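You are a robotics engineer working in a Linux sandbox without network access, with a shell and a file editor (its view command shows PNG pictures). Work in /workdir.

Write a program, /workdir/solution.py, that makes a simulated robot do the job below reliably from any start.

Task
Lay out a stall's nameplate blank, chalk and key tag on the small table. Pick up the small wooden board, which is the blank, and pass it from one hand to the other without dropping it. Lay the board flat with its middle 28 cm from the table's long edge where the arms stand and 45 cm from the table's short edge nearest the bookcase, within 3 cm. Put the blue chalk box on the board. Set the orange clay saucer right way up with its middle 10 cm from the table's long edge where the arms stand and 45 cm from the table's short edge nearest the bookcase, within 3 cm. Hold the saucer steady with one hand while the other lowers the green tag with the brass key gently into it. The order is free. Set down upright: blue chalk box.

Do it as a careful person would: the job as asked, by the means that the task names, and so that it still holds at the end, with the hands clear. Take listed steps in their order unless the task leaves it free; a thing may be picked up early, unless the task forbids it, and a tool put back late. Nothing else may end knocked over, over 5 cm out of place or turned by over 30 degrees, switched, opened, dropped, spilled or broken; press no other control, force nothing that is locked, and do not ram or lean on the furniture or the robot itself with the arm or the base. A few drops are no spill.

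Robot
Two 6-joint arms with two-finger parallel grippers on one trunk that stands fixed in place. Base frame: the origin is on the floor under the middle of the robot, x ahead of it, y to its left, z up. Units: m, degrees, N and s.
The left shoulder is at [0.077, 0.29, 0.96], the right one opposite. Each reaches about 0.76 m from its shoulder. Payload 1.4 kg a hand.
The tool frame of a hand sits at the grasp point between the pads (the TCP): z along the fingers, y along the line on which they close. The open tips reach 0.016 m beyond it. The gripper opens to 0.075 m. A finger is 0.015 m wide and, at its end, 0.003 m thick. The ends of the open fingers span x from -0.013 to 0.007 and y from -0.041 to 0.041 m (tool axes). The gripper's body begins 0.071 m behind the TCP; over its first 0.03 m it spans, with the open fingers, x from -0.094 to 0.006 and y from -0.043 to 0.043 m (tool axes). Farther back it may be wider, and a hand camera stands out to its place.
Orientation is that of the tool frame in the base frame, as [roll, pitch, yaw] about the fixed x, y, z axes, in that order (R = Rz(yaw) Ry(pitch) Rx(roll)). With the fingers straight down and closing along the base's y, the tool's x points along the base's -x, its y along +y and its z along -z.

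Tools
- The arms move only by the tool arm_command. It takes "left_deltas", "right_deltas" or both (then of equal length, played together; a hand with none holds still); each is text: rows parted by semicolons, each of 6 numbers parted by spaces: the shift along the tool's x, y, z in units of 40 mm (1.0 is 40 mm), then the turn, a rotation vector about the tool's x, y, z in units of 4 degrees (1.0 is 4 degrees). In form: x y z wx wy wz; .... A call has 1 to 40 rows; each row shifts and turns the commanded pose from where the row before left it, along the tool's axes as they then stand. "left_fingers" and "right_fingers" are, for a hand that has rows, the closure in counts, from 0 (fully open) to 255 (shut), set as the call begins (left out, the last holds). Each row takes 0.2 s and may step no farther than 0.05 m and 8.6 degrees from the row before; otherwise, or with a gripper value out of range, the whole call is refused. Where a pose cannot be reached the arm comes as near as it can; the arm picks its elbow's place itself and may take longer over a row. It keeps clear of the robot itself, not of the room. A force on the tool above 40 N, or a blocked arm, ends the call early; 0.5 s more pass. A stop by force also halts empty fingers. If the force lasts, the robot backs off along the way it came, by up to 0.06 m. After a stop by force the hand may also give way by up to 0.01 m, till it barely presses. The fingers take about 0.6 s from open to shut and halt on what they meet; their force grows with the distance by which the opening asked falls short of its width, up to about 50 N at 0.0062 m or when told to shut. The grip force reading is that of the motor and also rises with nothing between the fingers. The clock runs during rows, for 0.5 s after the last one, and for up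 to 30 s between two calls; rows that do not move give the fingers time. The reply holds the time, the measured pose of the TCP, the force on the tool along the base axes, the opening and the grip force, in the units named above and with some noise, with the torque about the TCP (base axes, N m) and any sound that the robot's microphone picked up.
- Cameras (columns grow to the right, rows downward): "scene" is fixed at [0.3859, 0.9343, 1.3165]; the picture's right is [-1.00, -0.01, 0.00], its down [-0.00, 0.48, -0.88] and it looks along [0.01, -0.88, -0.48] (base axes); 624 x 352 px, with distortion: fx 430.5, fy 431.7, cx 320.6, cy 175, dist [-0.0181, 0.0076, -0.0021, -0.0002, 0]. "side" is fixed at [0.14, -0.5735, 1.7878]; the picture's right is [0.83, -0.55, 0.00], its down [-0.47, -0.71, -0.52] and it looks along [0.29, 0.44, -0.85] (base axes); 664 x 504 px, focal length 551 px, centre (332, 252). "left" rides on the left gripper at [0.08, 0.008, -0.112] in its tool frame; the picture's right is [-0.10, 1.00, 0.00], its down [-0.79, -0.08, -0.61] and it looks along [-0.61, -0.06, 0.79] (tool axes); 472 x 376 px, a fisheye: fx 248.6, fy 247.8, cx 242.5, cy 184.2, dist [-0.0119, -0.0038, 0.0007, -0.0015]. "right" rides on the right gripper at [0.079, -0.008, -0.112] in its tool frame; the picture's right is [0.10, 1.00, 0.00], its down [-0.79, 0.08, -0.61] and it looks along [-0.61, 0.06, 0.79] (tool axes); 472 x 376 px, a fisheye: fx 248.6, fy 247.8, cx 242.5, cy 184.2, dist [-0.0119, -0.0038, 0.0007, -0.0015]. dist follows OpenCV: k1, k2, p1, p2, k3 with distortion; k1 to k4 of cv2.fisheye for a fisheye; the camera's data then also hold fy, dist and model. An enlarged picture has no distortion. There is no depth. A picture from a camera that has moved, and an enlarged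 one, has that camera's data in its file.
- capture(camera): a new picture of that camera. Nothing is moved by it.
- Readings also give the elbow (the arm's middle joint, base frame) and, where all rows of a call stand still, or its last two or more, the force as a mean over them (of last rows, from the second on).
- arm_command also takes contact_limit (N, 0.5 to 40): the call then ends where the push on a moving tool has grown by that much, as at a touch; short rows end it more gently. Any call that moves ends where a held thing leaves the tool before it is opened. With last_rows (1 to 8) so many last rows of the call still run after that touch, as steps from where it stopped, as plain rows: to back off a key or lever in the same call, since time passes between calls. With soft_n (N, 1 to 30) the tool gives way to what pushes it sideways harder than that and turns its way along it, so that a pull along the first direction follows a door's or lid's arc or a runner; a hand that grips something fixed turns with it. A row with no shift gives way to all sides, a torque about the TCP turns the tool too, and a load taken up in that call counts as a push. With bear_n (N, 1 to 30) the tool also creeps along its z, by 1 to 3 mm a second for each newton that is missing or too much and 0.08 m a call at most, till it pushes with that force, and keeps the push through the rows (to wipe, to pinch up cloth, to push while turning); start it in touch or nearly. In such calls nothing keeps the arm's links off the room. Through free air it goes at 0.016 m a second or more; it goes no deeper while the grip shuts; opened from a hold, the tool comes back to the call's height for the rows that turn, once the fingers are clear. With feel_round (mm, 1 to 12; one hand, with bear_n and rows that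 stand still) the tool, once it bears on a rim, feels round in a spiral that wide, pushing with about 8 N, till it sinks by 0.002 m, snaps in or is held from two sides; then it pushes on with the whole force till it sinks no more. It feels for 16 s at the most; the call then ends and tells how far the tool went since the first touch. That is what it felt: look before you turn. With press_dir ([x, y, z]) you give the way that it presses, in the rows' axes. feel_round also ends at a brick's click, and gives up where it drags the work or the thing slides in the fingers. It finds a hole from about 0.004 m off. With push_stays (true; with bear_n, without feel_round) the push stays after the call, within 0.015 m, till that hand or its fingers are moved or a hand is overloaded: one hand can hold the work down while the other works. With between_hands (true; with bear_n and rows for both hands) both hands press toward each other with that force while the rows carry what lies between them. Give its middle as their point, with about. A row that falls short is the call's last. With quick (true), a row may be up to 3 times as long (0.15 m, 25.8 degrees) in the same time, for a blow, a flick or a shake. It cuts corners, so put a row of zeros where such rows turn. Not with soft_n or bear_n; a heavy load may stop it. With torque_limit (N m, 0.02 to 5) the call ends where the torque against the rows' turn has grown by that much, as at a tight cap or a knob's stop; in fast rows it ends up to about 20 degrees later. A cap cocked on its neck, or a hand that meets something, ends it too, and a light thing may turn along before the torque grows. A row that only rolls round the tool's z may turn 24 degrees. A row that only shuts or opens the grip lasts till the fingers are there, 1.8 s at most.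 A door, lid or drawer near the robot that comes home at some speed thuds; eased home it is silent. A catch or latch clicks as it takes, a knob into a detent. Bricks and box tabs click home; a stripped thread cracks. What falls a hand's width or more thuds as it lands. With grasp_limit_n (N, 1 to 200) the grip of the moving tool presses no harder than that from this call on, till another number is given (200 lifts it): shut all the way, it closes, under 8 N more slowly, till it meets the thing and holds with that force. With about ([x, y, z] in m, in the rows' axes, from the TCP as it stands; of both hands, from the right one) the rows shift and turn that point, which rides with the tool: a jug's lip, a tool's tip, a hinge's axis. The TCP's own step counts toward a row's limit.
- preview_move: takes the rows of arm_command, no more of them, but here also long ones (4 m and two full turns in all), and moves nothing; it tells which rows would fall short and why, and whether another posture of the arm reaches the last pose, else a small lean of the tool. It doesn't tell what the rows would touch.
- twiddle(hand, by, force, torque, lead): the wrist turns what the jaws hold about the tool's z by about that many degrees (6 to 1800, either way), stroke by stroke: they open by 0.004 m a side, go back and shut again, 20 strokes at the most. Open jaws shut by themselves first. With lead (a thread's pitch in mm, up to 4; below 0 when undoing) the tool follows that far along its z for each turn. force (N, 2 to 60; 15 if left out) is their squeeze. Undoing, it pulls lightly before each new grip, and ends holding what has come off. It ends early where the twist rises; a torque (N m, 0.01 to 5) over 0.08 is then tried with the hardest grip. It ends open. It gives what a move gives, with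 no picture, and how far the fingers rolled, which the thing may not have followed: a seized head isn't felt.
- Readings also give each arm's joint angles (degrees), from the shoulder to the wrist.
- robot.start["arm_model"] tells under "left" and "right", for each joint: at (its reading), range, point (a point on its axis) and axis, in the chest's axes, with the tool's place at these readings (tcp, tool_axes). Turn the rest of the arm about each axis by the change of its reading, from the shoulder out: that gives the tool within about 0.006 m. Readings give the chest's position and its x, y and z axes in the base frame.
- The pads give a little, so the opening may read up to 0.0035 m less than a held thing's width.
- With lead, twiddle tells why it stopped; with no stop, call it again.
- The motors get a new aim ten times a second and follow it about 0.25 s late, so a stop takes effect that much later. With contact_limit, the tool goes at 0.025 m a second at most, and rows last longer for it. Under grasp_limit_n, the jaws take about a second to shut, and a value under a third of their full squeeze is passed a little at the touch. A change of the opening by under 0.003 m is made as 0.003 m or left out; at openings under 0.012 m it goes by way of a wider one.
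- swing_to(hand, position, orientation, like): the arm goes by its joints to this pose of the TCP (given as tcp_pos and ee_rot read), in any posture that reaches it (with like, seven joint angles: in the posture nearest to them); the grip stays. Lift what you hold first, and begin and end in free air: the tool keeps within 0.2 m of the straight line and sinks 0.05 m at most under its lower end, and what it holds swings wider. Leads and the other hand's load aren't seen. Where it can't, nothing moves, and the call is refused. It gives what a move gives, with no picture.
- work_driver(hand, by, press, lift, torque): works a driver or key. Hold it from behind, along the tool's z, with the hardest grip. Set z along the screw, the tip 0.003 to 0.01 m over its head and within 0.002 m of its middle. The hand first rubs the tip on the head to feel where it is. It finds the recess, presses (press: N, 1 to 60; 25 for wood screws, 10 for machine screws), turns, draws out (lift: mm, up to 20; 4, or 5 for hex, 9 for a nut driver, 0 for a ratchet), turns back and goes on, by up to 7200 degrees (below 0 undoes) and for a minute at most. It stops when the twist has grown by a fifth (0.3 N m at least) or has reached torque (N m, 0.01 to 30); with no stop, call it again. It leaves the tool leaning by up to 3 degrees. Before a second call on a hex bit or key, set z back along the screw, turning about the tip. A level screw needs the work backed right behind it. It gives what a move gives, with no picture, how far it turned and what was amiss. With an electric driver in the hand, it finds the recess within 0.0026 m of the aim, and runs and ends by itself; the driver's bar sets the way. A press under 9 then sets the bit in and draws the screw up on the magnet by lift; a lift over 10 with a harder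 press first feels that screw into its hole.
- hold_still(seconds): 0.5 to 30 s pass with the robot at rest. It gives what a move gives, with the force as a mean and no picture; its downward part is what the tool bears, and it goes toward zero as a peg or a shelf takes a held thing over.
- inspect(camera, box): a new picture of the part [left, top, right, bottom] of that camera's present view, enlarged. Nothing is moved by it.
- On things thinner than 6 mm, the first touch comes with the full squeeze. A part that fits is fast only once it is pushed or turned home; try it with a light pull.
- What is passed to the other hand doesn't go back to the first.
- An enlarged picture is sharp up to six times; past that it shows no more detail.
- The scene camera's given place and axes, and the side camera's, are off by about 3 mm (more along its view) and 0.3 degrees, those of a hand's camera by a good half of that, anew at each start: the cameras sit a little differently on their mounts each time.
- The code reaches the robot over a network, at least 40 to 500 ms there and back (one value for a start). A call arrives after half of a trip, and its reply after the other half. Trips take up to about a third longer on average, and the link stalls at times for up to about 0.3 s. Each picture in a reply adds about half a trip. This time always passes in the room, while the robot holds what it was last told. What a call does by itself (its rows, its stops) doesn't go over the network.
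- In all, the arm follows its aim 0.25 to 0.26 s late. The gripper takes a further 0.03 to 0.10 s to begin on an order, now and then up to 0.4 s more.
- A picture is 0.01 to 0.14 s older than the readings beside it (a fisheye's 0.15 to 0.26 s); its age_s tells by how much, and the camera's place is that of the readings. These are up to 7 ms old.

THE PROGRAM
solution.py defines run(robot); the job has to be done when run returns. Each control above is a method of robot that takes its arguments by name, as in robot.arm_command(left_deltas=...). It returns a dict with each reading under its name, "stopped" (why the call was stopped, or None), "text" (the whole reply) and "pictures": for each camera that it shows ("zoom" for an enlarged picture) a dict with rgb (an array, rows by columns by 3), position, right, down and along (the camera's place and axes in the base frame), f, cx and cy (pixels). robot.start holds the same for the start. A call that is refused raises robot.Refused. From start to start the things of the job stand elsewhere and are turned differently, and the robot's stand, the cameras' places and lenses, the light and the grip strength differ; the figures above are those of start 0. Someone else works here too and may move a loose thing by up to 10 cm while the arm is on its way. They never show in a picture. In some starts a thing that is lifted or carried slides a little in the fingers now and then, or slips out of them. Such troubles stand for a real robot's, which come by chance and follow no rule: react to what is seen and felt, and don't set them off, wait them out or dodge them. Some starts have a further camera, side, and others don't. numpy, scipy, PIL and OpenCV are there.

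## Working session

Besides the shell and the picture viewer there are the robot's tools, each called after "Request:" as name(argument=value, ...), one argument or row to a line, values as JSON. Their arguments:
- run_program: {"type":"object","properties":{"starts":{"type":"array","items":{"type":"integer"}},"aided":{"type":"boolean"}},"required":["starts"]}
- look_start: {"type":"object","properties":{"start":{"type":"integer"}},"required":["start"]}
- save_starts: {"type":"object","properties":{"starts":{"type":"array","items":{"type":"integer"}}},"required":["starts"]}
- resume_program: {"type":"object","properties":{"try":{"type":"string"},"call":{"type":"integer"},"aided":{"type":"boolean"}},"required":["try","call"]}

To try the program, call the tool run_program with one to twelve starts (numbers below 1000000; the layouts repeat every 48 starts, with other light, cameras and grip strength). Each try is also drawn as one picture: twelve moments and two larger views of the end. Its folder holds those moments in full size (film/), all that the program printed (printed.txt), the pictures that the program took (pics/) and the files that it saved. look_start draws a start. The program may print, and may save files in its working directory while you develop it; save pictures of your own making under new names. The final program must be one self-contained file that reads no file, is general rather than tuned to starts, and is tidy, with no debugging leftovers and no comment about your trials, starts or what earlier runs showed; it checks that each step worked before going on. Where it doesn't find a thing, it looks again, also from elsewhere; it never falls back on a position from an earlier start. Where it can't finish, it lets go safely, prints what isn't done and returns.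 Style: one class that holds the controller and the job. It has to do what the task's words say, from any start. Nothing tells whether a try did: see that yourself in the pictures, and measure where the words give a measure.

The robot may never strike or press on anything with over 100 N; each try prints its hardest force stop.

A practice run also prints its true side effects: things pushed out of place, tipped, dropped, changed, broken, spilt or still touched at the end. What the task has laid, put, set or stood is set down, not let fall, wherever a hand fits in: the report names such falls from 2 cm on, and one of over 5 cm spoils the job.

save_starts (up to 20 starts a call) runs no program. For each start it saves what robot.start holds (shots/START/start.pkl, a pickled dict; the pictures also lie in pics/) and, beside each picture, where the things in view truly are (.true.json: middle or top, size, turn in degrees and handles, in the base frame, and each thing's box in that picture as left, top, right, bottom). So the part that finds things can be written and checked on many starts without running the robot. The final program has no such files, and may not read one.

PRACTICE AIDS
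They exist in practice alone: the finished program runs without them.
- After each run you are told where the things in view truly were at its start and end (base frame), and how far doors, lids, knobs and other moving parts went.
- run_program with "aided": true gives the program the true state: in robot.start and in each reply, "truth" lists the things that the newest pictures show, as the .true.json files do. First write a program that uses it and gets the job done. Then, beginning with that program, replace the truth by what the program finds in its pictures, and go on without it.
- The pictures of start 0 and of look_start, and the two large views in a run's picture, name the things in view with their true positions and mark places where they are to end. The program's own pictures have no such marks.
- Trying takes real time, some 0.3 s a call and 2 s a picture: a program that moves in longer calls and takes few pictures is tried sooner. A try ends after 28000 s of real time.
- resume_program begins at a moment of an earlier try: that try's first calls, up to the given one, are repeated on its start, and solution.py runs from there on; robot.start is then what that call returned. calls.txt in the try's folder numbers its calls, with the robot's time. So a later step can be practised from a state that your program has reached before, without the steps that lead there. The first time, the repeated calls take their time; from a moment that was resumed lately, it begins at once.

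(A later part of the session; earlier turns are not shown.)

```bash
cd /workdir && ls -la . src dev runs && wc -l src/*.py dev/*.py && cat build.sh
```

```text
.:
total 112
drwxr-xr-x  9 agent agent  4096 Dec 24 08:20 .
drwxr-xr-x 22 root  root   4096 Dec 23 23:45 ..
drwxr-xr-x  2 agent agent  4096 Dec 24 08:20 __pycache__
-rwxr-xr-x  1 agent agent   139 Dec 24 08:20 build.sh
drwxr-xr-x  2 agent agent  4096 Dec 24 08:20 dev
drwxr-xr-x  2 agent agent  4096 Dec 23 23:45 pics
drwxr-xr-x  8 agent agent  4096 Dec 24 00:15 runs
drwxr-xr-x 62 agent agent  4096 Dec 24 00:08 shots
-rw-r--r--  1 agent agent 71718 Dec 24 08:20 solution.py
drwxr-xr-x  2 agent agent  4096 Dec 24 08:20 src
drwxr-xr-x  3 agent agent  4096 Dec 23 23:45 start0

dev:
total 3928
drwxr-xr-x 2 agent agent    4096 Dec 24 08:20 .
drwxr-xr-x 9 agent agent    4096 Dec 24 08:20 ..
-rw-r--r-- 1 agent agent   37593 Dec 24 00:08 all.txt
-rw-r--r-- 1 agent agent    1971 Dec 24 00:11 cam.py
-rw-r--r-- 1 agent agent    1860 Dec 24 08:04 col.py
-rw-r--r-- 1 agent agent    2467 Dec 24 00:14 collect.py
-rw-r--r-- 1 agent agent     275 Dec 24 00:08 data.py
-rw-r--r-- 1 agent agent    4411 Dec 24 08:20 debug.py
-rw-r--r-- 1 agent agent     658 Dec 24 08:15 ed.py
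-rw-r--r-- 1 agent agent    2018 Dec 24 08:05 handerr.py
-rw-r--r-- 1 agent agent    1351 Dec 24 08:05 handerr2.py
-rw-r--r-- 1 agent agent   17215 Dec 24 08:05 herr.pkl
-rw-r--r-- 1 agent agent     777 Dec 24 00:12 kin.py
-rw-r--r-- 1 agent agent     815 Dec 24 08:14 lib.py
-rw-r--r-- 1 agent agent 2635148 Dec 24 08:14 m.png
-rw-r--r-- 1 agent agent 1250327 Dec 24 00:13 m2.png
-rw-r--r-- 1 agent agent    2652 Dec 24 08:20 mock.py
-rw-r--r-- 1 agent agent     635 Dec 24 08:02 mock0.py
-rw-r--r-- 1 agent agent     767 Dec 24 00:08 mont.py
-rw-r--r-- 1 agent agent    1106 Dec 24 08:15 vistest.py

runs:
total 32
drwxr-xr-x 8 agent agent 4096 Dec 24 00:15 .
drwxr-xr-x 9 agent agent 4096 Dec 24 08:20 ..
drwxr-xr-x 3 agent agent 4096 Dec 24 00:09 004_start9
drwxr-xr-x 4 agent agent 4096 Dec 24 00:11 005_start0
drwxr-xr-x 4 agent agent 4096 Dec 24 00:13 006_start7
drwxr-xr-x 4 agent agent 4096 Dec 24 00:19 007_start14
drwxr-xr-x 3 agent agent 4096 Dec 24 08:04 007_start27
drwxr-xr-x 3 agent agent 4096 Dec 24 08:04 007_start3

src:
total 84
drwxr-xr-x 2 agent agent  4096 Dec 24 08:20 .
drwxr-xr-x 9 agent agent  4096 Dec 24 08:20 ..
-rw-r--r-- 1 agent agent  6866 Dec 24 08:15 a_geom.py
-rw-r--r-- 1 agent agent  9338 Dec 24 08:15 b_optics.py
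-rw-r--r-- 1 agent agent  1955 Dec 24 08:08 c_grips.py
-rw-r--r-- 1 agent agent 21676 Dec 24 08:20 d_sense.py
-rw-r--r-- 1 agent agent 11268 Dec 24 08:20 e_move.py
-rw-r--r-- 1 agent agent 16204 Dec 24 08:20 f_job.py
  162 src/a_geom.py
  173 src/b_optics.py
   35 src/c_grips.py
  378 src/d_sense.py
  205 src/e_move.py
  294 src/f_job.py
   45 dev/cam.py
   28 dev/col.py
   38 dev/collect.py
    7 dev/data.py
   74 dev/debug.py
   11 dev/ed.py
   28 dev/handerr.py
   24 dev/handerr2.py
   18 dev/kin.py
   13 dev/lib.py
   41 dev/mock.py
   16 dev/mock0.py
   16 dev/mont.py
   18 dev/vistest.py
 1624 total
#!/bin/bash
cd /workdir; cat src/*.py > solution.py
for f in "$@"; do cat dev/$f.py >> solution.py; done
python3 -m py_compile solution.py
```

```bash
cd /workdir && cat src/a_geom.py src/b_optics.py src/c_grips.py
```

```text
"""Lay out a nameplate blank, a chalk box, a saucer and a key tag with two arms."""
import itertools

import cv2
import numpy as np
from scipy import ndimage
from scipy.spatial.transform import Rotation

DEG = np.pi / 180
HANDS = ("left", "right")
OTHER = {"left": "right", "right": "left"}

# The arms: link sizes (m) and joint ranges (yaw, shoulder, elbow, wrist pitch, wrist yaw, roll).
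ARM_BASE = {"left": np.array([0.06, 0.3, 0.96]), "right": np.array([0.06, -0.3, 0.96])}
SHOULDER, UPPER_ARM, FOREARM, WRIST = 0.02, 0.264, np.hypot(0.245, 0.06), 0.074
FOREARM_KINK = np.arctan2(0.06, 0.245)
WRIST_IN_TOOL = np.array([-0.044, 0.0, -0.1663])
TOOL_AT_ZERO = np.array([[0.0, 0, 1], [0, 1, 0], [-1, 0, 0]])
JOINT_LOW = np.array([-120, -60, 17, -88, -88, -118]) * DEG
JOINT_HIGH = np.array([120, 118, 170, 88, 88, 118]) * DEG
OPEN = 0.075

# The furniture and the things: sizes (m).
TABLE_Z = 0.74
TABLE = np.array([0.62, 0.90, 0.0])
BOARD = np.array([0.205, 0.122, 0.011])
CHALK = np.array([0.112, 0.026, 0.036])
TAG = np.array([0.051, 0.042, 0.014])
SAUCER_RIM, SAUCER_FOOT, SAUCER_HEIGHT, SAUCER_FLOOR = 0.061, 0.049, 0.028, 0.005
MUG_RADIUS, MUG_HEIGHT = 0.039, 0.095


def turn(axis, angle):
    """Homogeneous rotation(s) about the coordinate axis 0, 1 or 2."""
    angle = np.asarray(angle, float)
    pose = np.tile(np.eye(4), angle.shape + (1, 1))
    i, j = (axis + 1) % 3, (axis + 2) % 3
    pose[..., i, i] = pose[..., j, j] = np.cos(angle)
    pose[..., j, i], pose[..., i, j] = np.sin(angle), -np.sin(angle)
    return pose


def shift(x=0.0, y=0.0, z=0.0):
    """Homogeneous translation(s)."""
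    offset = np.stack(np.broadcast_arrays(x, y, z), -1)
    pose = np.tile(np.eye(4), offset.shape[:-1] + (1, 1))
    pose[..., :3, 3] = offset
    return pose


def frame(axes, origin=(0, 0, 0)):
    pose = np.eye(4)
    pose[:3, :3], pose[:3, 3] = axes, origin
    return pose


def inverse(pose):
    return np.linalg.inv(pose)


def apply(pose, points):
    """Carry points (n, 3) by one or many poses."""
    return points @ np.swapaxes(pose[..., :3, :3], -1, -2) + pose[..., None, :3, 3]


def nudged(pose, step):
    """The pose shifted by step[:3] and turned about its own origin by step[3:], in base axes."""
    return frame(cv2.Rodrigues(np.asarray(step[3:], float))[0] @ pose[:3, :3], pose[:3, 3] + step[:3])


def between(start, end):
    """The step that nudges start into end."""
    spin = Rotation.from_matrix(end[:3, :3] @ start[:3, :3].T).as_rotvec()
    return np.r_[end[:3, 3] - start[:3, 3], spin]


def heading(pose):
    return np.arctan2(pose[..., 1, 0], pose[..., 0, 0])


def norm(vectors):
    return np.sqrt(np.sum(np.square(vectors), axis=-1))


def grid(*values):
    """All combinations of the values, as one flat array for each argument."""
    return [part.ravel() for part in np.meshgrid(*values, indexing="ij")]


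def arm_frames(hand, joints):
    """Frames of the upper arm, the forearm, the wrist link and the tool."""
    yaw, shoulder, elbow, pitch, swing, roll = np.moveaxis(joints, -1, 0)
    upper = shift(*ARM_BASE[hand]) @ turn(2, yaw) @ shift(x=SHOULDER) @ turn(1, shoulder)
    fore = upper @ shift(z=UPPER_ARM) @ turn(1, elbow - FOREARM_KINK)
    wrist = fore @ shift(z=FOREARM) @ turn(1, pitch + FOREARM_KINK - np.pi / 2)
    tool = wrist @ shift(x=WRIST) @ turn(2, swing) @ turn(0, roll) @ (frame(TOOL_AT_ZERO) @ shift(*-WRIST_IN_TOOL))
    return upper, fore, wrist, tool


def arm_joints(hand, tool):
    """Joint angles for tool pose(s); beyond reach the elbow angle falls below its range."""
    centre = tool[..., :3, 3] + tool[..., :3, :3] @ WRIST_IN_TOOL - ARM_BASE[hand]
    yaw = np.arctan2(centre[..., 1], centre[..., 0])
    axes = (turn(2, -yaw) @ tool)[..., :3, :3] @ TOOL_AT_ZERO.T
    slope = np.arctan2(-axes[..., 2, 0], axes[..., 0, 0])
    out = norm(centre[..., :2]) - SHOULDER - WRIST * np.cos(slope)
    up = centre[..., 2] + WRIST * np.sin(slope)
    cosine = (out ** 2 + up ** 2 - UPPER_ARM ** 2 - FOREARM ** 2) / (2 * UPPER_ARM * FOREARM)
    bend = np.arccos(np.clip(cosine, -1, 1)) - np.maximum(cosine - 1, 0)
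    shoulder = np.arctan2(out, up) - np.arctan2(FOREARM * np.sin(bend), UPPER_ARM + FOREARM * np.cos(bend))
    elbow = bend + FOREARM_KINK
    return np.stack([yaw, shoulder, elbow, slope - shoulder - elbow + np.pi / 2,
                     np.arcsin(np.clip(axes[..., 1, 0], -1, 1)), np.arctan2(-axes[..., 1, 2], axes[..., 1, 1])], -1)


def joint_slack(joints):
    """Degrees left to the nearest joint limit."""
    return np.minimum(joints - JOINT_LOW, JOINT_HIGH - joints).min(-1) / DEG


def hand_balls(opening):
    """The gripper and its camera as balls (x, y, z, radius) in the tool frame; the fingers come first."""
    finger = [(0.002, 0.012, 0.003), (-0.009, 0.012, 0.003), (0.002, 0.001, 0.004), (-0.018, 0.001, 0.004),
              (0.001, -0.014, 0.005), (-0.015, -0.014, 0.005), (-0.032, -0.015, 0.005), (-0.001, -0.033, 0.008),
              (-0.024, -0.033, 0.008), (-0.046, -0.035, 0.008), (-0.005, -0.058, 0.013), (-0.03, -0.058, 0.013),
              (-0.057, -0.058, 0.013), (-0.083, -0.064, 0.013)]
    balls = [(x, side * (opening / 2 + r - 0.001), z, r) for x, z, r in finger for side in (-1, 1)]
    balls += [(x, y, -0.084, 0.018) for x in (-0.009, -0.044, -0.079) for y in (-0.026, 0, 0.026)]
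    balls += [(-0.044, 0, -0.11, 0.032), (-0.044, 0, -0.14, 0.032), (0.015, 0, -0.12, 0.01),
              (0.04, 0, -0.12, 0.01), (0.063, 0, -0.12, 0.012), (0.088, 0, -0.119, 0.025)]
    return np.array(balls)


def link_balls():
    """Balls of the upper arm, the forearm and the wrist link, each in its own frame."""
    upper = [(0, 0, z, 0.042) for z in np.linspace(0.07, UPPER_ARM, 5)]
    fore = [(-0.058 * (1 - z / FOREARM), 0, z, 0.038) for z in np.linspace(0.01, FOREARM, 6)]
    wrist = [(0.04, 0, 0, 0.033), (WRIST, 0, 0, 0.036), (0.065, 0, 0.06, 0.044)]
    return np.array(upper), np.array(fore), np.array(wrist)


def carry_balls(pose, balls):
    centres = apply(pose, balls[:, :3])
    return np.concatenate([centres, np.broadcast_to(balls[:, 3:], centres.shape[:-1] + (1,))], -1)


def ball_gap(some, others):
    """The least distance between two sets of balls."""
    a, b = some[..., :3], others[..., :3]
    squared = (a * a).sum(-1)[..., None] + (b * b).sum(-1)[..., None, :] - 2 * a @ np.swapaxes(b, -1, -2)
    return (np.sqrt(np.maximum(squared, 0)) - some[..., 3:] - others[..., None, :, 3]).min((-1, -2))


def solid_distance(points, solid):
    """Signed distance from points to a box (three half sizes) or an upright cylinder (radius, half height)."""
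    pose, half = solid
    local = (points - pose[:3, 3]) @ pose[:3, :3]
    if len(half) == 2:
        local = np.stack([norm(local[..., :2]), local[..., 2]], -1)
    over = np.abs(local) - half
    return norm(np.maximum(over, 0)) + np.minimum(over.max(-1), 0)


def camera_pose(picture):
    """The camera frame (right, down, along) that a picture comes with."""
    u, _, vt = np.linalg.svd(np.array([picture["right"], picture["down"], picture["along"]], float).T)
    return frame(u @ vt, picture["position"])


def pixels(picture, points):
    """Array coordinates (column, row) of points given in the camera's frame."""
    x, y, z = np.moveaxis(points, -1, 0)
    k = picture.get("dist")
    if picture.get("model") == "fisheye":
        radius = np.hypot(x, y) + 1e-12
        angle = np.arctan2(radius, z)
        t = np.minimum(angle, 1.3) ** 2
        scale = angle * (1 + t * (k[0] + t * (k[1] + t * (k[2] + t * k[3])))) / radius
        a, b = x * scale, y * scale
    else:
        a, b = x / np.maximum(z, 1e-4), y / np.maximum(z, 1e-4)
        if k is not None:
            t = np.minimum(a * a + b * b, 1.5)
            scale = 1 + t * (k[0] + t * (k[1] + t * k[4])) + np.clip(2 * (k[2] * b + k[3] * a), -0.1, 0.1)
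            a, b = a * scale + k[3] * t, b * scale + k[2] * t
    return np.stack([picture["f"] * a + picture["cx"], picture.get("fy", picture["f"]) * b + picture["cy"]], -1) - 0.5


def sample(image, places, outside=np.nan):
    return ndimage.map_coordinates(image, [places[..., 1], places[..., 0]], order=1, cval=outside)


def ramp(value, zero, one):
    return np.clip((value - zero) / (one - zero), 0, 1)


def tints(rgb):
    """Log red over green, log green over blue and log brightness: the first two hardly change in shadow."""
    level = np.log(cv2.GaussianBlur(rgb.astype(np.float32), (0, 0), 0.8) + 4)
    return np.dstack([level[..., 0] - level[..., 1], level[..., 1] - level[..., 2], level.max(-1)])


def colour_maps(picture, wood):
    """How well each pixel matches each thing (0 to 1), judged against the tint of the table's wood."""
    red, yellow, light = np.moveaxis(tints(picture["rgb"]) - wood.astype(np.float32), -1, 0)
    hue = red - 0.33 * yellow
    lit = ramp(light, -1.7, -1.3)
    if picture.get("model") == "fisheye":
        rows, columns = np.indices(lit.shape)
        lit[np.hypot(columns - picture["cx"], rows - picture["cy"]) > picture["f"]] = np.nan
    return {
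        "table": lit * ramp(np.abs(hue), 0.11, 0.04) * ramp(yellow, -0.24, -0.1) * ramp(yellow, 0.45, 0.3),
        "board": lit * ramp(yellow + 0.15 * np.minimum(light, 0), 0.08, 0.2) * ramp(hue, 0.15, 0.09)
        * ramp(red, 0.0, 0.05),
        "saucer": ramp(light + 0 * lit, -2.1, -1.7) * ramp(hue, 0.05, 0.14) * ramp(red, 0.03, 0.11),
        "tag": lit * ramp(hue, -0.1, -0.28) * ramp(yellow, -0.25, -0.1),
        "chalk": lit * ramp(red + yellow, -0.14, -0.42) * ramp(red, -0.03, -0.09),
        "blue": lit * ramp(red + yellow, -0.62, -0.85) * ramp(yellow, -0.25, -0.4),
        "mug": ramp(light, -0.7, -1.3) + 0 * lit,
    }


def body_points(kind):
    """Points whose convex hull is the thing, about its middle (the table: about the middle of its top)."""
    def ring(a, b, z, power=1.0):
        t = np.arange(32) * np.pi / 16
        c, s = np.cos(t), np.sin(t)
        return np.c_[a * np.sign(c) * np.abs(c) ** power, b * np.sign(s) * np.abs(s) ** power, np.full(32, z)]

    if kind == "saucer":
        return np.vstack([ring(SAUCER_RIM, SAUCER_RIM, 0.0125), ring(SAUCER_FOOT, SAUCER_FOOT, -SAUCER_HEIGHT / 2)])
    if kind == "mug":
        return np.vstack([ring(MUG_RADIUS, MUG_RADIUS, z) for z in (-MUG_HEIGHT / 2, MUG_HEIGHT / 2)])
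    if kind == "tag":
        a, b, c = TAG / 2
        return np.vstack([ring(a * s, b * s, c * z, 0.75) for s, z in ((0.75, -1), (1, -0.3), (1, 0.3), (0.75, 1))])
    corners = np.array(list(itertools.product((-0.5, 0.5), repeat=3)))
    return corners * {"table": TABLE, "board": BOARD - 0.001, "chalk": CHALK}[kind]


def outline(kind, eye, count):
    """Points on a thing's silhouette seen from eye (both in its own frame), and points just ahead along it."""
    points = body_points(kind)
    along = np.array([0, 0, -1.0]) if kind == "table" else -eye / norm(eye)
    right = np.cross(np.eye(3)[np.argmin(np.abs(along))], along)
    rays = points - eye
    flat = np.c_[rays @ right, rays @ np.cross(along, right)] / np.maximum(rays @ along, 1e-3)[:, None]
    loop = points[cv2.convexHull(flat.astype(np.float32) * 1000, returnPoints=False).ravel()]
    loop = np.vstack([loop, loop[:1]])
    length = np.r_[0, np.cumsum(norm(np.diff(loop, axis=0)))]
    at = (np.arange(count) + 0.5) / count * length[-1]
    return [np.stack([np.interp(s, length, column) for column in loop.T], -1) for s in (at, at + 2e-4)]


def hidden(points, eye, balls, solids):
    """Which points lie behind one of the balls or solids, seen from eye."""
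    rays = points - eye
    reach = norm(rays)[:, None]
    rays = rays / reach
    along = np.clip(rays @ (balls[:, :3] - eye).T, 0, reach)
    covered = (norm(eye + along[..., None] * rays[:, None] - balls[:, :3]) < balls[:, 3]).any(1)
    steps = points[:, None] - np.minimum(np.geomspace(0.012, 0.8, 50), reach)[..., None] * rays[:, None]
    for solid in solids:
        covered |= (solid_distance(steps, solid) < 0.004).any(1)
    return covered


def find_edges(view, kind, places, normals, reach):
    """Offset (pixels, outward) and strength of the edge at which a thing's colour ends, along each normal."""
    window = 3 if reach < 10 else 5
    offsets = np.arange(-reach - window, reach + window + 1.0)
    lines = places[:, None] + offsets[:, None] * normals[:, None]
    spans = np.lib.stride_tricks.sliding_window_view(sample(view["maps"][kind], lines), 2 * window + 1, 1)
    inside = spans[..., :window].mean(-1)
    fall = np.nan_to_num(inside - spans[..., -window:].mean(-1) * (0.7 if kind == "table" and reach < 10 else 1))
    offsets, score = offsets[window:-window], np.maximum(fall, 0)
    peak = score
    if reach < 10:
        colour = np.stack([sample(layer, lines) for layer in view["soft"]], -1)
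        peak = np.nan_to_num(norm(colour[:, window + 1:1 - window] - colour[:, window - 1:-window - 1]))
        score, fall = score * peak, ndimage.maximum_filter1d(fall, 5, axis=1) * ramp(peak, 3, 10)
    best = np.argmax(score * (1 - 0.3 * (offsets / reach) ** 2), 1)
    each = np.arange(len(best))
    weight = np.maximum(peak - 0.6 * peak[each, best, None], 1e-9) * (np.abs(offsets - offsets[best, None]) < window)
    return (weight * offsets).sum(1) / weight.sum(1), np.where(np.abs(offsets[best]) < reach, fall[each, best], 0)


def fit_outlines(sightings, spread, reaches):
    """Fit parameters so that silhouettes fall on the edges in the pictures.

    Each sighting is (view, kind, place, covered): place(x) gives the thing's pose in the camera's frame, and
    covered(points in that frame) tells which are out of sight. spread is the prior covariance of x about zero,
    reaches the search widths in pixels. Returns x, its covariance and, for each sighting, the share of its
    outline that is in sight and the share that lies on an edge.
    """
    prior = np.linalg.inv(spread)
    x, information, shares = np.zeros(len(prior)), prior, []
    for reach in reaches:
        slopes, gaps, weights, counts = [], [], [], []
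        for view, kind, place, covered in sightings:
            pose = place(x)
            points, ahead = outline(kind, inverse(pose)[:3, 3], 240 if kind == "table" else 80)
            at = pixels(view, apply(pose, points))
            tangent = pixels(view, apply(pose, ahead)) - at
            normal = np.c_[tangent[:, 1], -tangent[:, 0]] / (norm(tangent)[:, None] + 1e-12)
            seen = ~np.isnan(sample(view["maps"][kind], at)) & ~covered(apply(pose, points))
            gap, strength = find_edges(view, kind, at, normal, reach)
            moved = np.array([pixels(view, apply(place(x + step), points)) for step in 1e-5 * np.eye(len(x))])
            slopes.append((((moved - at) * normal).sum(-1) / 1e-5).T)
            gaps.append(gap)
            weights.append(ramp(strength, 0.2, 0.55) * seen)
            counts.append(seen)
        slope, gap, weight = np.vstack(slopes), np.concatenate(gaps), np.concatenate(weights)
        noise, step = 2.0 + 0.25 * reach, np.zeros(len(x))
        for width in np.geomspace(reach, max(1.2, reach / 6), 6):
            trust = weight / (1 + ((gap - slope @ step) / width) ** 2) ** 2 / noise ** 2
            information = prior + slope.T @ (trust[:, None] * slope)
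            step = np.linalg.solve(information, slope.T @ (trust * gap) - prior @ x)
        x = x + step
        good = (weight > 0.3) & (np.abs(gap - slope @ step) < 3)
        parts = np.split(good, np.cumsum([len(seen) for seen in counts])[:-1])
        shares = [(seen.mean(), part.mean()) for seen, part in zip(counts, parts)]
    return x, np.linalg.inv(information), np.array(shares)


def wood_tint(picture, area):
    """The commonest wood-like tint among the given points of the base frame."""
    at = pixels(picture, apply(inverse(camera_pose(picture)), area))
    found = np.stack([sample(layer, at) for layer in np.moveaxis(tints(picture["rgb"]), -1, 0)], -1)
    found = found[(found[:, 2] > 3.7) & (found[:, 1] > 0.18)]
    if len(found) < 20:
        return np.array([0.18, 0.42, 4.75])
    near = norm((found[::3, None, :2] - found[:, :2]) / [0.04, 0.08]) < 1
    return np.median(found[near[np.argmax(near.sum(1) * ramp(found[::3, 1], 0.15, 0.35))]], 0)


def thing_balls(kind):
    """A carried thing as balls in its own frame; the tag's ring and key hang down from its front."""
    if kind == "board":
        return np.stack(grid(np.linspace(-0.096, 0.096, 9), np.linspace(-0.055, 0.055, 5), [0], [0.007]), -1)
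    if kind == "chalk":
        return np.stack(grid(np.linspace(-0.043, 0.043, 5), [0], [0], [0.018]), -1)
    if kind == "saucer":
        return np.c_[body_points(kind)[::2] * [0.93, 0.93, 0.7], np.full(32, 0.005)]
    return np.array([(0, 0, 0, 0.022), (0.028, 0, -0.02, 0.014), (0.028, 0, -0.048, 0.014)])


def pinch(side, tilt):
    """Tool poses pointing down with the middle of the fingertips at the origin, leaning about the closing line."""
    return shift(z=0.008 * np.abs(np.sin(tilt))) @ turn(2, side) @ turn(1, np.pi + tilt) @ shift(0.003, 0, -0.016)


def grips(kind):
    """Ways to hold a thing: tool poses in its frame, and a cost for each."""
    if kind == "board":
        spots = [(0, s) for s in (-0.04, 0, 0.04)] + [(1, s) for s in (-0.08, -0.04, 0, 0.04, 0.08)]
        spot, end, skew, roll = grid(range(len(spots)), [0, np.pi], np.arange(-45, 46, 15) * DEG, [-1, 1])
        edge, along = np.array(spots)[spot].T
        half = BOARD[edge.astype(int)] / 2
        poses = (turn(2, end + edge * np.pi / 2) @ shift(0.013 - half, along) @ turn(2, skew)
                 @ frame(TOOL_AT_ZERO) @ turn(2, roll * np.pi / 2))
        middle = inverse(poses)[:, :3, 3]
        keep = np.abs(middle[:, 0]) < 0.06
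        return poses[keep], ((middle[:, 0] / 0.06) ** 2 + 4 * middle[:, 2] + 0.6 * skew ** 2)[keep]
    if kind == "saucer":
        side, tilt = grid([-np.pi / 2, np.pi / 2], np.arange(-40, 41, 10) * DEG)
        return shift(0.0515, 0, -0.003) @ turn(1, 25 * DEG) @ pinch(side, tilt), 1.5 * tilt ** 2
    side, tilt = grid([0, np.pi], np.arange(-48, 49, 8) * DEG)
    return shift(z={"chalk": -0.006, "tag": -0.006}[kind]) @ pinch(side, tilt), 1.2 * tilt ** 2
```

```bash
cd /workdir && cat src/d_sense.py
```

```text
class StallRobot:
    """Finds the things, keeps both arms calibrated against the table, plans the moves and does the job."""

    JAWS = {"board": 0.06, "chalk": 0.06, "saucer": 0.028, "tag": 0.068}
    LAYING_JAWS = 0.04
    HOVER = {"board": 0.035, "chalk": 0.04, "saucer": 0.035, "tag": 0.095}
    SQUEEZE = {"board": 50, "chalk": 20, "saucer": 35, "tag": 22}
    THICKNESS = {"board": (0.005, 0.018), "chalk": (0.017, 0.04), "saucer": (0.0012, 0.014), "tag": (0.033, 0.054)}
    DEAD_BAND = np.array([0.16, 0.5, 0.3, 0.4, 0.3, 0.3]) * DEG
    REST = {"left": np.array([5, -12, 108, 72, 0, 0]) * DEG, "right": np.array([-5, -12, 108, 72, 0, 0]) * DEG}
    PLAY = 0.45 * DEG
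    STANDOFF = shift(z=-0.06)

    def __init__(self, robot):
        self.robot = robot
        self.reading = robot.start
        self.fixed = [name for name in robot.start["pictures"] if name not in HANDS]
        self.cameras = {name: camera_pose(robot.start["pictures"][name]) for name in self.fixed}
        self.mount = {h: inverse(self.read_tool(h)) @ camera_pose(robot.start["pictures"][h]) for h in HANDS}
        self.wood = {}
        self.things = {}
        self.held = {}
        self.handle_ways = np.arange(24) * 15 * DEG
        self.aim = {h: self.joints(h) for h in HANDS}
        self.lean = {h: np.zeros(6) for h in HANDS}
        self.trim = {h: np.zeros(6) for h in HANDS}
        self.seen_at = dict(self.aim)
        self.bias = {h: np.zeros(27) for h in HANDS}
        self.doubt = {h: self.first_doubt(h) for h in HANDS}
        self.random = np.random.default_rng(0)
        self.receiver = None
        self.board_dropped = False
        self.tag_lowered = False

    # ---- Where the hands truly are ----

    def read_tool(self, hand):
        axes = Rotation.from_euler("xyz", self.reading[hand + "_ee_rot"], degrees=True).as_matrix()
        return frame(axes, self.reading[hand + "_tcp_pos"])

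    def joints(self, hand):
        return arm_joints(hand, self.read_tool(hand))

    def width(self, hand):
        return self.reading[hand + "_width"]

    def nearness(self, hand, joints):
        return np.exp(-0.5 * (norm(joints - self.seen_at[hand]) / (45 * DEG)) ** 2)

    def joint_error(self, hand, joints, bias):
        """True less read joint angles: an offset, a slope, sag under weight, and play near the last picture."""
        _, shoulder, elbow, pitch, _, _ = np.moveaxis(joints, -1, 0)
        lever = np.zeros_like(joints)
        lever[..., 3] = 0.11 * np.sin(shoulder + elbow + pitch)
        lever[..., 2] = lever[..., 3] + FOREARM * (np.sin(shoulder + elbow - FOREARM_KINK) - 1)
        lever[..., 1] = lever[..., 2] + UPPER_ARM * np.sin(shoulder) - 0.08
        offset, slope, sag, play = bias[:24].reshape(4, 6)
        away = joints - np.array([0, 20, 90, 70, 0, 0]) * DEG
        return offset + slope * away + sag * lever + play * self.nearness(hand, joints)[..., None]

    def true_frames(self, hand, joints, bias=None):
        bias = self.bias[hand] if bias is None else bias
        return [shift(*bias[24:]) @ f for f in arm_frames(hand, joints + self.joint_error(hand, joints, bias))]

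    def tool(self, hand):
        return self.true_frames(hand, self.joints(hand))[3]

    def joints_for(self, hand, tools):
        """The joint readings at which the tool truly has these poses, and the degrees left to a limit."""
        true = arm_joints(hand, shift(*-self.bias[hand][24:]) @ tools)
        joints = true - self.joint_error(hand, true - self.bias[hand][:6], self.bias[hand])
        stretch = np.minimum(true[..., 2], joints[..., 2]) / DEG - 28
        return joints, np.minimum(joint_slack(joints), stretch)

    def sensitivity(self, hand):
        joints, tool = self.joints(hand), self.tool(hand)
        return np.array([between(tool, self.true_frames(hand, joints, self.bias[hand] + step)[3])
                         for step in 1e-5 * np.eye(27)]).T / 1e-5

    def first_doubt(self, hand):
        """Covariance of an arm's errors before any picture: degrees in the joints, millimetres at the tips."""
        doubt = np.diag(np.r_[np.repeat([2.5 * DEG, 0.4 * DEG, 3.5 * DEG, self.PLAY], 6), 0.004, 0.004, 0.002] ** 2)
        tips = self.sensitivity(hand)[:3]
        return doubt - doubt @ tips.T @ np.linalg.solve(tips @ doubt @ tips.T + 0.007 ** 2 * np.eye(3), tips @ doubt)

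    # ---- The room ----

    def pose(self, kind):
        for hand, (name, in_tool) in self.held.items():
            if name == kind:
                return self.tool(hand) @ in_tool
        if kind not in self.things:
            raise RuntimeError(f"the {kind} is not to be seen")
        return self.things[kind]

    def holder(self, kind):
        return next((hand for hand, (name, _) in self.held.items() if name == kind), None)

    def goal(self, kind):
        """The table's frame has x away from the arms' edge; 45 cm along is its middle from either short edge."""
        depth, height = {"board": (0.28, BOARD[2]), "saucer": (0.10, SAUCER_HEIGHT)}[kind]
        return self.things["table"] @ shift(depth - TABLE[0] / 2, 0.45 - TABLE[1] / 2, height / 2)

    def shapes(self, kind, pose):
        if kind == "mug":
            handles = [(shift(*pose[:3, 3]) @ turn(2, way) @ shift(0.056, 0, 0.005), np.array([0.022, 0.008, 0.036]))
                       for way in self.handle_ways]
            return [(pose, np.array([MUG_RADIUS, MUG_HEIGHT / 2]))] + handles
        if kind == "tag":
            return [(pose, TAG / 2), (pose @ shift(0.056, -0.006, -0.005), np.array([0.03, 0.022, 0.002]))]
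        half = {"board": BOARD / 2, "chalk": CHALK / 2, "saucer": np.array([SAUCER_RIM, SAUCER_HEIGHT / 2])}
        return [(pose, half[kind])]

    def solids(self, skip=()):
        """The arms' stand and post, the wall, the bookcase, and the things that are not skipped."""
        table = self.things["table"]
        solids = [(shift(0.04, 0, 0.847), np.array([0.123, 0.45, 0.03])), (shift(-0.03, 0, 1.3), np.array([0.04, 0.45])),
                  (table @ shift(0.82), np.array([0.5, 2, 2])), (table @ shift(0.15, -1.1), np.array([0.19, 0.5, 1]))]
        solids += [(shift(*ARM_BASE[hand]), np.array([0.055, 0.08])) for hand in HANDS]
        for kind in self.things:
            if kind != "table" and kind not in skip:
                solids += self.shapes(kind, self.pose(kind))
        return solids

    def balls(self, hand, joints=None, opening=None):
        """An arm as balls: 14 of the links, then 28 of the fingers, the gripper's body, and 4 of the camera."""
        frames = self.true_frames(hand, self.joints(hand) if joints is None else joints)
        parts = link_balls() + (hand_balls(self.width(hand) if opening is None else opening),)
        return np.concatenate([carry_balls(pose, part) for pose, part in zip(frames, parts)], -2)

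    # ---- Seeing ----

    def develop(self, camera, picture):
        view = dict(picture, camera=camera, maps=colour_maps(picture, self.wood[camera]))
        view["soft"] = cv2.split(cv2.GaussianBlur(picture["rgb"].astype(np.float32), (0, 0), 0.7))
        view["pose"] = self.tool(camera) @ self.mount[camera] if camera in HANDS else self.cameras[camera]
        view["arms"] = np.vstack([self.balls(h)[:-4 if h == camera else None] + [0, 0, 0, 0.005] for h in HANDS])
        return view

    def snap(self, camera):
        return self.develop(camera, self.robot.capture(camera=camera)["pictures"][camera])

    def close_up(self, view, point, radius):
        """An enlarged picture from a fixed camera about a point, or None if that is out of its view."""
        local = apply(inverse(view["pose"]), point[None])[0]
        size = np.array(view["rgb"].shape[1::-1])
        middle = pixels(view, local)
        half = size * np.clip(radius * view["f"] / norm(local) / size[1], 1 / 12, 0.5)
        if (middle < 0).any() or (middle > size).any():
            return None
        middle = np.clip(middle, half, size - half)
        reply = self.robot.inspect(camera=view["camera"], box=[int(v) for v in np.r_[middle - half, middle + half]])
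        return self.develop(view["camera"], reply["pictures"]["zoom"])

    def cover(self, view, kind):
        """A test for points (in the camera's frame) that the robot or another thing hides."""
        solids = self.solids((kind, "tag") + (("saucer", "board") if kind in ("tag", "chalk") else ()))
        solids = [solid for solid in solids if solid[1].max() < 1]
        if kind in ("tag", "chalk") and "board" in self.things and self.pose("board")[2, 3] > TABLE_Z + 0.03:
            solids += self.shapes("board", self.pose("board"))
        return lambda points: hidden(apply(view["pose"], points), view["pose"][:3, 3], view["arms"], solids)

    @staticmethod
    def probe(view, layer, points):
        return sample(view["maps"][layer], pixels(view, apply(inverse(view["pose"]), points)))

    def find_table(self, pictures):
        """Find the table in all cameras and align the fixed ones with it."""
        cell = 0.01
        xs, ys = np.arange(-0.3, 1.3, cell), np.arange(-1.1, 1.1, cell)
        plane = np.stack(grid(xs, ys, [TABLE_Z]), -1)
        ahead = plane[(plane[:, 0] > 0.2) & (norm(plane[:, :2]) < 0.9)][::5]
        self.wood = {name: wood_tint(picture, ahead) for name, picture in pictures.items()}
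        views = [self.develop(name, picture) for name, picture in pictures.items()]
        votes = sum(np.nan_to_num(self.probe(v, "table", plane) - 0.3) * (1 if v["camera"] in self.fixed else 0.3)
                    for v in views).reshape(len(xs), -1).astype(np.float32)
        around = np.stack(grid(np.arange(-60, 61) * cell, np.arange(-60, 61) * cell, [0]), -1)
        best = (-np.inf, None)
        for yaw in np.arange(-80, 81, 2) * DEG:
            inside = (np.abs(apply(turn(2, -yaw), around)[:, :2]) < TABLE[:2] / 2 + 1e-4).all(1)
            score = cv2.filter2D(votes, -1, inside.reshape(121, 121) / inside.sum(), borderType=cv2.BORDER_CONSTANT)
            if score.max() > best[0]:
                best = (score.max(), shift(*plane[score.argmax()]) @ turn(2, yaw))
        table = self.things["table"] = best[1]
        sightings, spread = [], [0.05, 0.05, 1e-4, 1e-4, 1e-4, 0.1]
        for view in views:
            pivot = self.tool(view["camera"]) if view["camera"] in HANDS else view["pose"]
            sightings.append((view, "table", lambda x, at=len(spread), pivot=pivot, back=inverse(view["pose"]) @ pivot:
                              back @ inverse(nudged(pivot, x[at:at + 6])) @ nudged(table, x[:6]),
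                              self.cover(view, "table")))
            spread += [0.005] * 3 + [3 * DEG] * 3 if view["camera"] in HANDS else [0.003] * 3 + [0.25 * DEG] * 3
        x, _, shares = fit_outlines(sightings, np.diag(np.square(spread)), (34, 24, 14, 8, 5, 4))
        if shares[:, 1].max() < 0.25:
            return False
        self.things["table"] = nudged(table, x[:6])
        for view, step in zip(views, x[6:].reshape(-1, 6)):
            if view["camera"] in self.fixed:
                self.cameras[view["camera"]] = nudged(view["pose"], step)
        top = apply(self.things["table"], np.stack(grid(np.linspace(-.3, .3, 30), np.linspace(-.44, .44, 44), [0]), -1))
        self.wood = {name: wood_tint(picture, top) for name, picture in pictures.items()}
        return True

    def ground(self, kind, point):
        """Height of what would carry a small thing at this point."""
        for name, rise in (("saucer", SAUCER_FLOOR), ("board", BOARD[2])):
            if name != kind and name in self.things and kind != "mug" and self.pose(name)[2, 3] < TABLE_Z + 0.025:
                solid = self.shapes(name, self.pose(name))[0]
                if solid_distance(np.r_[point[:2], solid[0][2, 3]], solid) < 0:
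                    return TABLE_Z + rise
        return TABLE_Z

    def match(self, kind, guess, views, loose=False):
        """Fit a thing to the views from a guess: its pose, and how well that explains them (0 to 1)."""
        sightings = [(v, kind, lambda x, back=inverse(v["pose"]): back @ nudged(guess, x), self.cover(v, kind))
                     for v in views]
        scale = max(v["f"] / norm(guess[:3, 3] - v["pose"][:3, 3]) for v in views)
        reaches = [int(np.clip(scale * r, 4, 40)) for r in (0.025, 0.018, 0.012, 0.007, 0.004, 0.003)]
        spin = 1e-4 if kind in ("saucer", "mug") else 0.6
        slack = 0.005 if kind == "mug" else 0.03
        spread = [slack, slack] + ([0.02, 0.3, 0.3] if loose else [1e-4] * 3) + [spin]
        x, _, shares = fit_outlines(sightings, np.diag(np.square(spread)), reaches)
        pose = nudged(guess, x)
        inner = apply(pose, np.vstack([body_points(kind) * s for s in (0.2, 0.45, 0.7)]))
        fill = np.concatenate([self.probe(v, kind, inner)[~cover(apply(inverse(v["pose"]), inner))]
                               for v, _, _, cover in sightings])
        fill = np.nansum(fill) / max(np.isfinite(fill).sum(), 1)
        return pose, shares[:, 1].sum() / max(shares[:, 0].sum(), 0.5) * ramp(fill, 0.1, 0.85)

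    def stances(self, kind):
        """The ways a thing may rest: its pose over the point that carries it."""
        if kind == "board":
            return [shift(z=MUG_HEIGHT + BOARD[2] / 2), shift(z=BOARD[2] / 2)]
        return [shift(z={"chalk": CHALK[2], "saucer": SAUCER_HEIGHT, "tag": TAG[2], "mug": MUG_HEIGHT}[kind] / 2)]

    def search(self, kind, views):
        """Look for a thing all over the table: its best pose and how well that matches."""
        cell = 0.005
        xs, ys = np.arange(-0.34, 0.32, cell), np.arange(-0.47, 0.47, cell)
        plane = apply(self.things["table"], np.stack(grid(xs, ys, [0]), -1))
        size = np.ptp(body_points(kind), axis=0)[:2]
        yaws = [0] if kind in ("saucer", "mug") else heading(self.things["table"]) + np.arange(4) * np.pi / 4
        best = (None, 0.0)
        for stance in self.stances(kind):
            layer = "blue" if kind == "chalk" else kind
            votes = sum(np.nan_to_num(self.probe(v, layer, plane + stance[:3, 3])) for v in views)
            if kind == "chalk":
                votes = votes + 0.2 * np.fmin.reduce([self.probe(v, kind, plane + stance[:3, 3]) for v in views])
            votes = ndimage.gaussian_filter(np.nan_to_num(votes).reshape(len(xs), -1), size.mean() / 4 / cell,
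                                            mode="constant").ravel()
            for _ in range(3):
                peak = plane[votes.argmax()]
                if votes.max() < 0.08 or best[1] > 0.7:
                    break
                votes[norm(plane - peak) < size.max() * 0.7] = 0
                base = shift(peak[0], peak[1], TABLE_Z if kind == "board" else self.ground(kind, peak))
                best = max([best] + [self.match(kind, base @ turn(2, yaw) @ stance, views) for yaw in yaws],
                           key=lambda found: found[1])
        return best

    def key_side(self, pose, views):
        """Above zero if the tag's green lug, ring and key are at the pose's +x end."""
        lug = np.stack(grid([0.0275, 0.029, 0.0305], np.linspace(-0.006, 0.006, 7), [-0.002]), -1)
        ring = np.stack(grid(np.linspace(0.036, 0.08, 23), np.linspace(-0.02, 0.02, 21), [-0.005]), -1)
        total = 0.0
        for view in views:
            span = view["f"] / norm(pose[:3, 3] - view["pose"][:3, 3])
            light = tints(view["rgb"])[..., 2]
            view["maps"]["detail"] = np.abs(cv2.GaussianBlur(light, (0, 0), max(0.0005 * span, 0.3))
                                            - cv2.GaussianBlur(light, (0, 0), max(0.002 * span, 1.2)))
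            for sign, end in ((1, pose), (-1, pose @ turn(2, np.pi))):
                for layer, points, gain in (("tag", lug, 1), ("detail", ring, 12)):
                    points = apply(end, points)
                    clear = ~self.cover(view, "tag")(apply(inverse(view["pose"]), points))
                    total += sign * gain * np.mean(np.nan_to_num(self.probe(view, layer, points)) * clear)
        return total

    def carve_handle(self, views):
        """Rule out the ways in which the mug's handle can't point, since the table shows there."""
        bow = np.stack(grid([0.069], np.linspace(-0.012, 0.012, 9), [0.008]), -1)
        points = apply(shift(*self.things["mug"][:3, 3]) @ turn(2, self.handle_ways), bow)
        free = np.any([(self.probe(view, "table", points) > 0.6).all(1) for view in views], 0)
        if not free.all():
            self.handle_ways = self.handle_ways[~free]

    def locate(self, kind, views):
        """Bring a thing's pose up to date; it is forgotten only if its place is in sight and it isn't there."""
        old = self.things.get(kind)
        if old is None and kind == "mug" and "board" in self.things:
            old = shift(*self.things["board"][:2, 3], TABLE_Z + MUG_HEIGHT / 2)
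        pose, score = (None, 0.0) if old is None else self.match(kind, old, views)
        if score < 0.65 and kind != "mug":
            pose, score = max((pose, score), self.search(kind, views), key=lambda found: found[1])
        if score < 0.4:
            if kind == "mug" and old is not None:
                self.things[kind] = old
            elif old is not None and any(self.in_sight(view, kind, old) > 0.6 for view in views):
                del self.things[kind]
            return
        if kind == "tag" and (old is None or norm(between(old, pose)[:3]) > 0.008):
            near = [self.close_up(view, pose[:3, 3], 0.08) for view in views if view["camera"] in self.fixed]
            near = [view for view in near if view] + [view for view in views if view["camera"] in HANDS]
            pose, _ = max((self.match(kind, pose @ turn(2, yaw), near) for yaw in np.arange(3) * np.pi / 3),
                          key=lambda found: found[1])
            pose = pose if self.key_side(pose, near) > 0 else pose @ turn(2, np.pi)
        elif kind == "tag":
            pose = old
        self.things[kind] = pose

    def in_sight(self, view, kind, pose):
        points = apply(pose, body_points(kind))
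        clear = ~self.cover(view, kind)(apply(inverse(view["pose"]), points))
        return np.mean(clear & np.isfinite(self.probe(view, kind, points)))

    def survey(self, views=None):
        """Find all loose things anew, by default in fresh pictures of the fixed cameras."""
        views = views or [self.snap(camera) for camera in self.fixed]
        for kind in ("board", "mug", "saucer", "chalk", "tag"):
            if not self.holder(kind):
                self.locate(kind, views)
        if "mug" in self.things:
            self.carve_handle(views)

    def leeway(self, hand, kind, target):
        """How far a thing may lie from where it is believed: in tool axes if this hand holds it, else base axes."""
        if kind == "table":
            return [5e-4, 5e-4, 1e-4, 1e-4, 1e-4, 1e-3]
        if self.holder(kind) == hand:
            return [0.008, 0.003, 0.008, 0.08, 0.2, 0.08]
        if self.holder(kind):
            return [0.008, 0.008, 0.008, 0.05, 0.05, 0.08]
        slack = 0.012 if kind == target else 0.003
        return [slack, slack, 5e-4, 1e-4, 1e-4, 1e-4 if kind == "saucer" else 0.2 if kind in (target, "tag") else 0.04]

    def look(self, hand, target=None, picture=None):
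        """Fit the hand's true pose and the things to a picture of its camera; tells if the target is there."""
        joints = self.joints(hand)
        keep = np.ones(27)
        keep[18:24] = 0.9 * self.nearness(hand, joints)
        self.bias[hand][18:24] *= self.nearness(hand, joints)
        self.doubt[hand] = self.doubt[hand] * np.outer(keep, keep) + np.diag((1 - keep ** 2) * self.PLAY ** 2)
        self.seen_at[hand] = joints
        view = self.develop(hand, picture) if picture else self.snap(hand)
        tool, slopes = self.tool(hand), self.sensitivity(hand)
        before = slopes @ self.doubt[hand] @ slopes.T
        poses = {kind: self.pose(kind) for kind in self.things if kind != "mug"}
        kinds = [k for k in poses if k in ("table", target) or self.in_sight(view, k, poses[k]) > 0.2]

        def in_tool(kind, x):
            step = x[6 * kinds.index(kind) + 6:][:6]
            if self.holder(kind) == hand:
                return nudged(np.eye(4), step) @ self.held[hand][1]
            return inverse(nudged(tool, x[:6])) @ nudged(poses[kind], step)

        back = inverse(self.mount[hand])
        for last in (False, True):
            spread = np.diag(np.square(np.r_[np.zeros(6), np.ravel([self.leeway(hand, k, target) for k in kinds])]))
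            spread[:6, :6] = before
            sightings = [(view, k, lambda x, k=k: back @ in_tool(k, x), self.cover(view, k)) for k in kinds]
            x, after, shares = fit_outlines(sightings, spread, (34, 24, 14, 8, 5, 5))
            found = [k for k, (seen, good) in zip(kinds, shares) if good > max(0.45 * seen, 0.1) or k == "table"]
            if last or found == kinds:
                break
            kinds = found
        fitted = {kind: in_tool(kind, x) for kind in found}
        if x[:6] @ np.linalg.solve(before, x[:6]) < 50:
            gain = self.doubt[hand] @ slopes.T @ np.linalg.inv(before)
            self.bias[hand] += gain @ x[:6]
            self.doubt[hand] -= gain @ (before - after[:6, :6]) @ gain.T
        view["pose"] = self.tool(hand) @ self.mount[hand]
        self.latest = view
        if target in fitted:
            self.things[target] = self.tool(hand) @ fitted[target]
            holder = self.holder(target)
            if holder:
                self.held[holder] = (target, inverse(self.tool(holder)) @ self.things[target])
        return target in fitted
```

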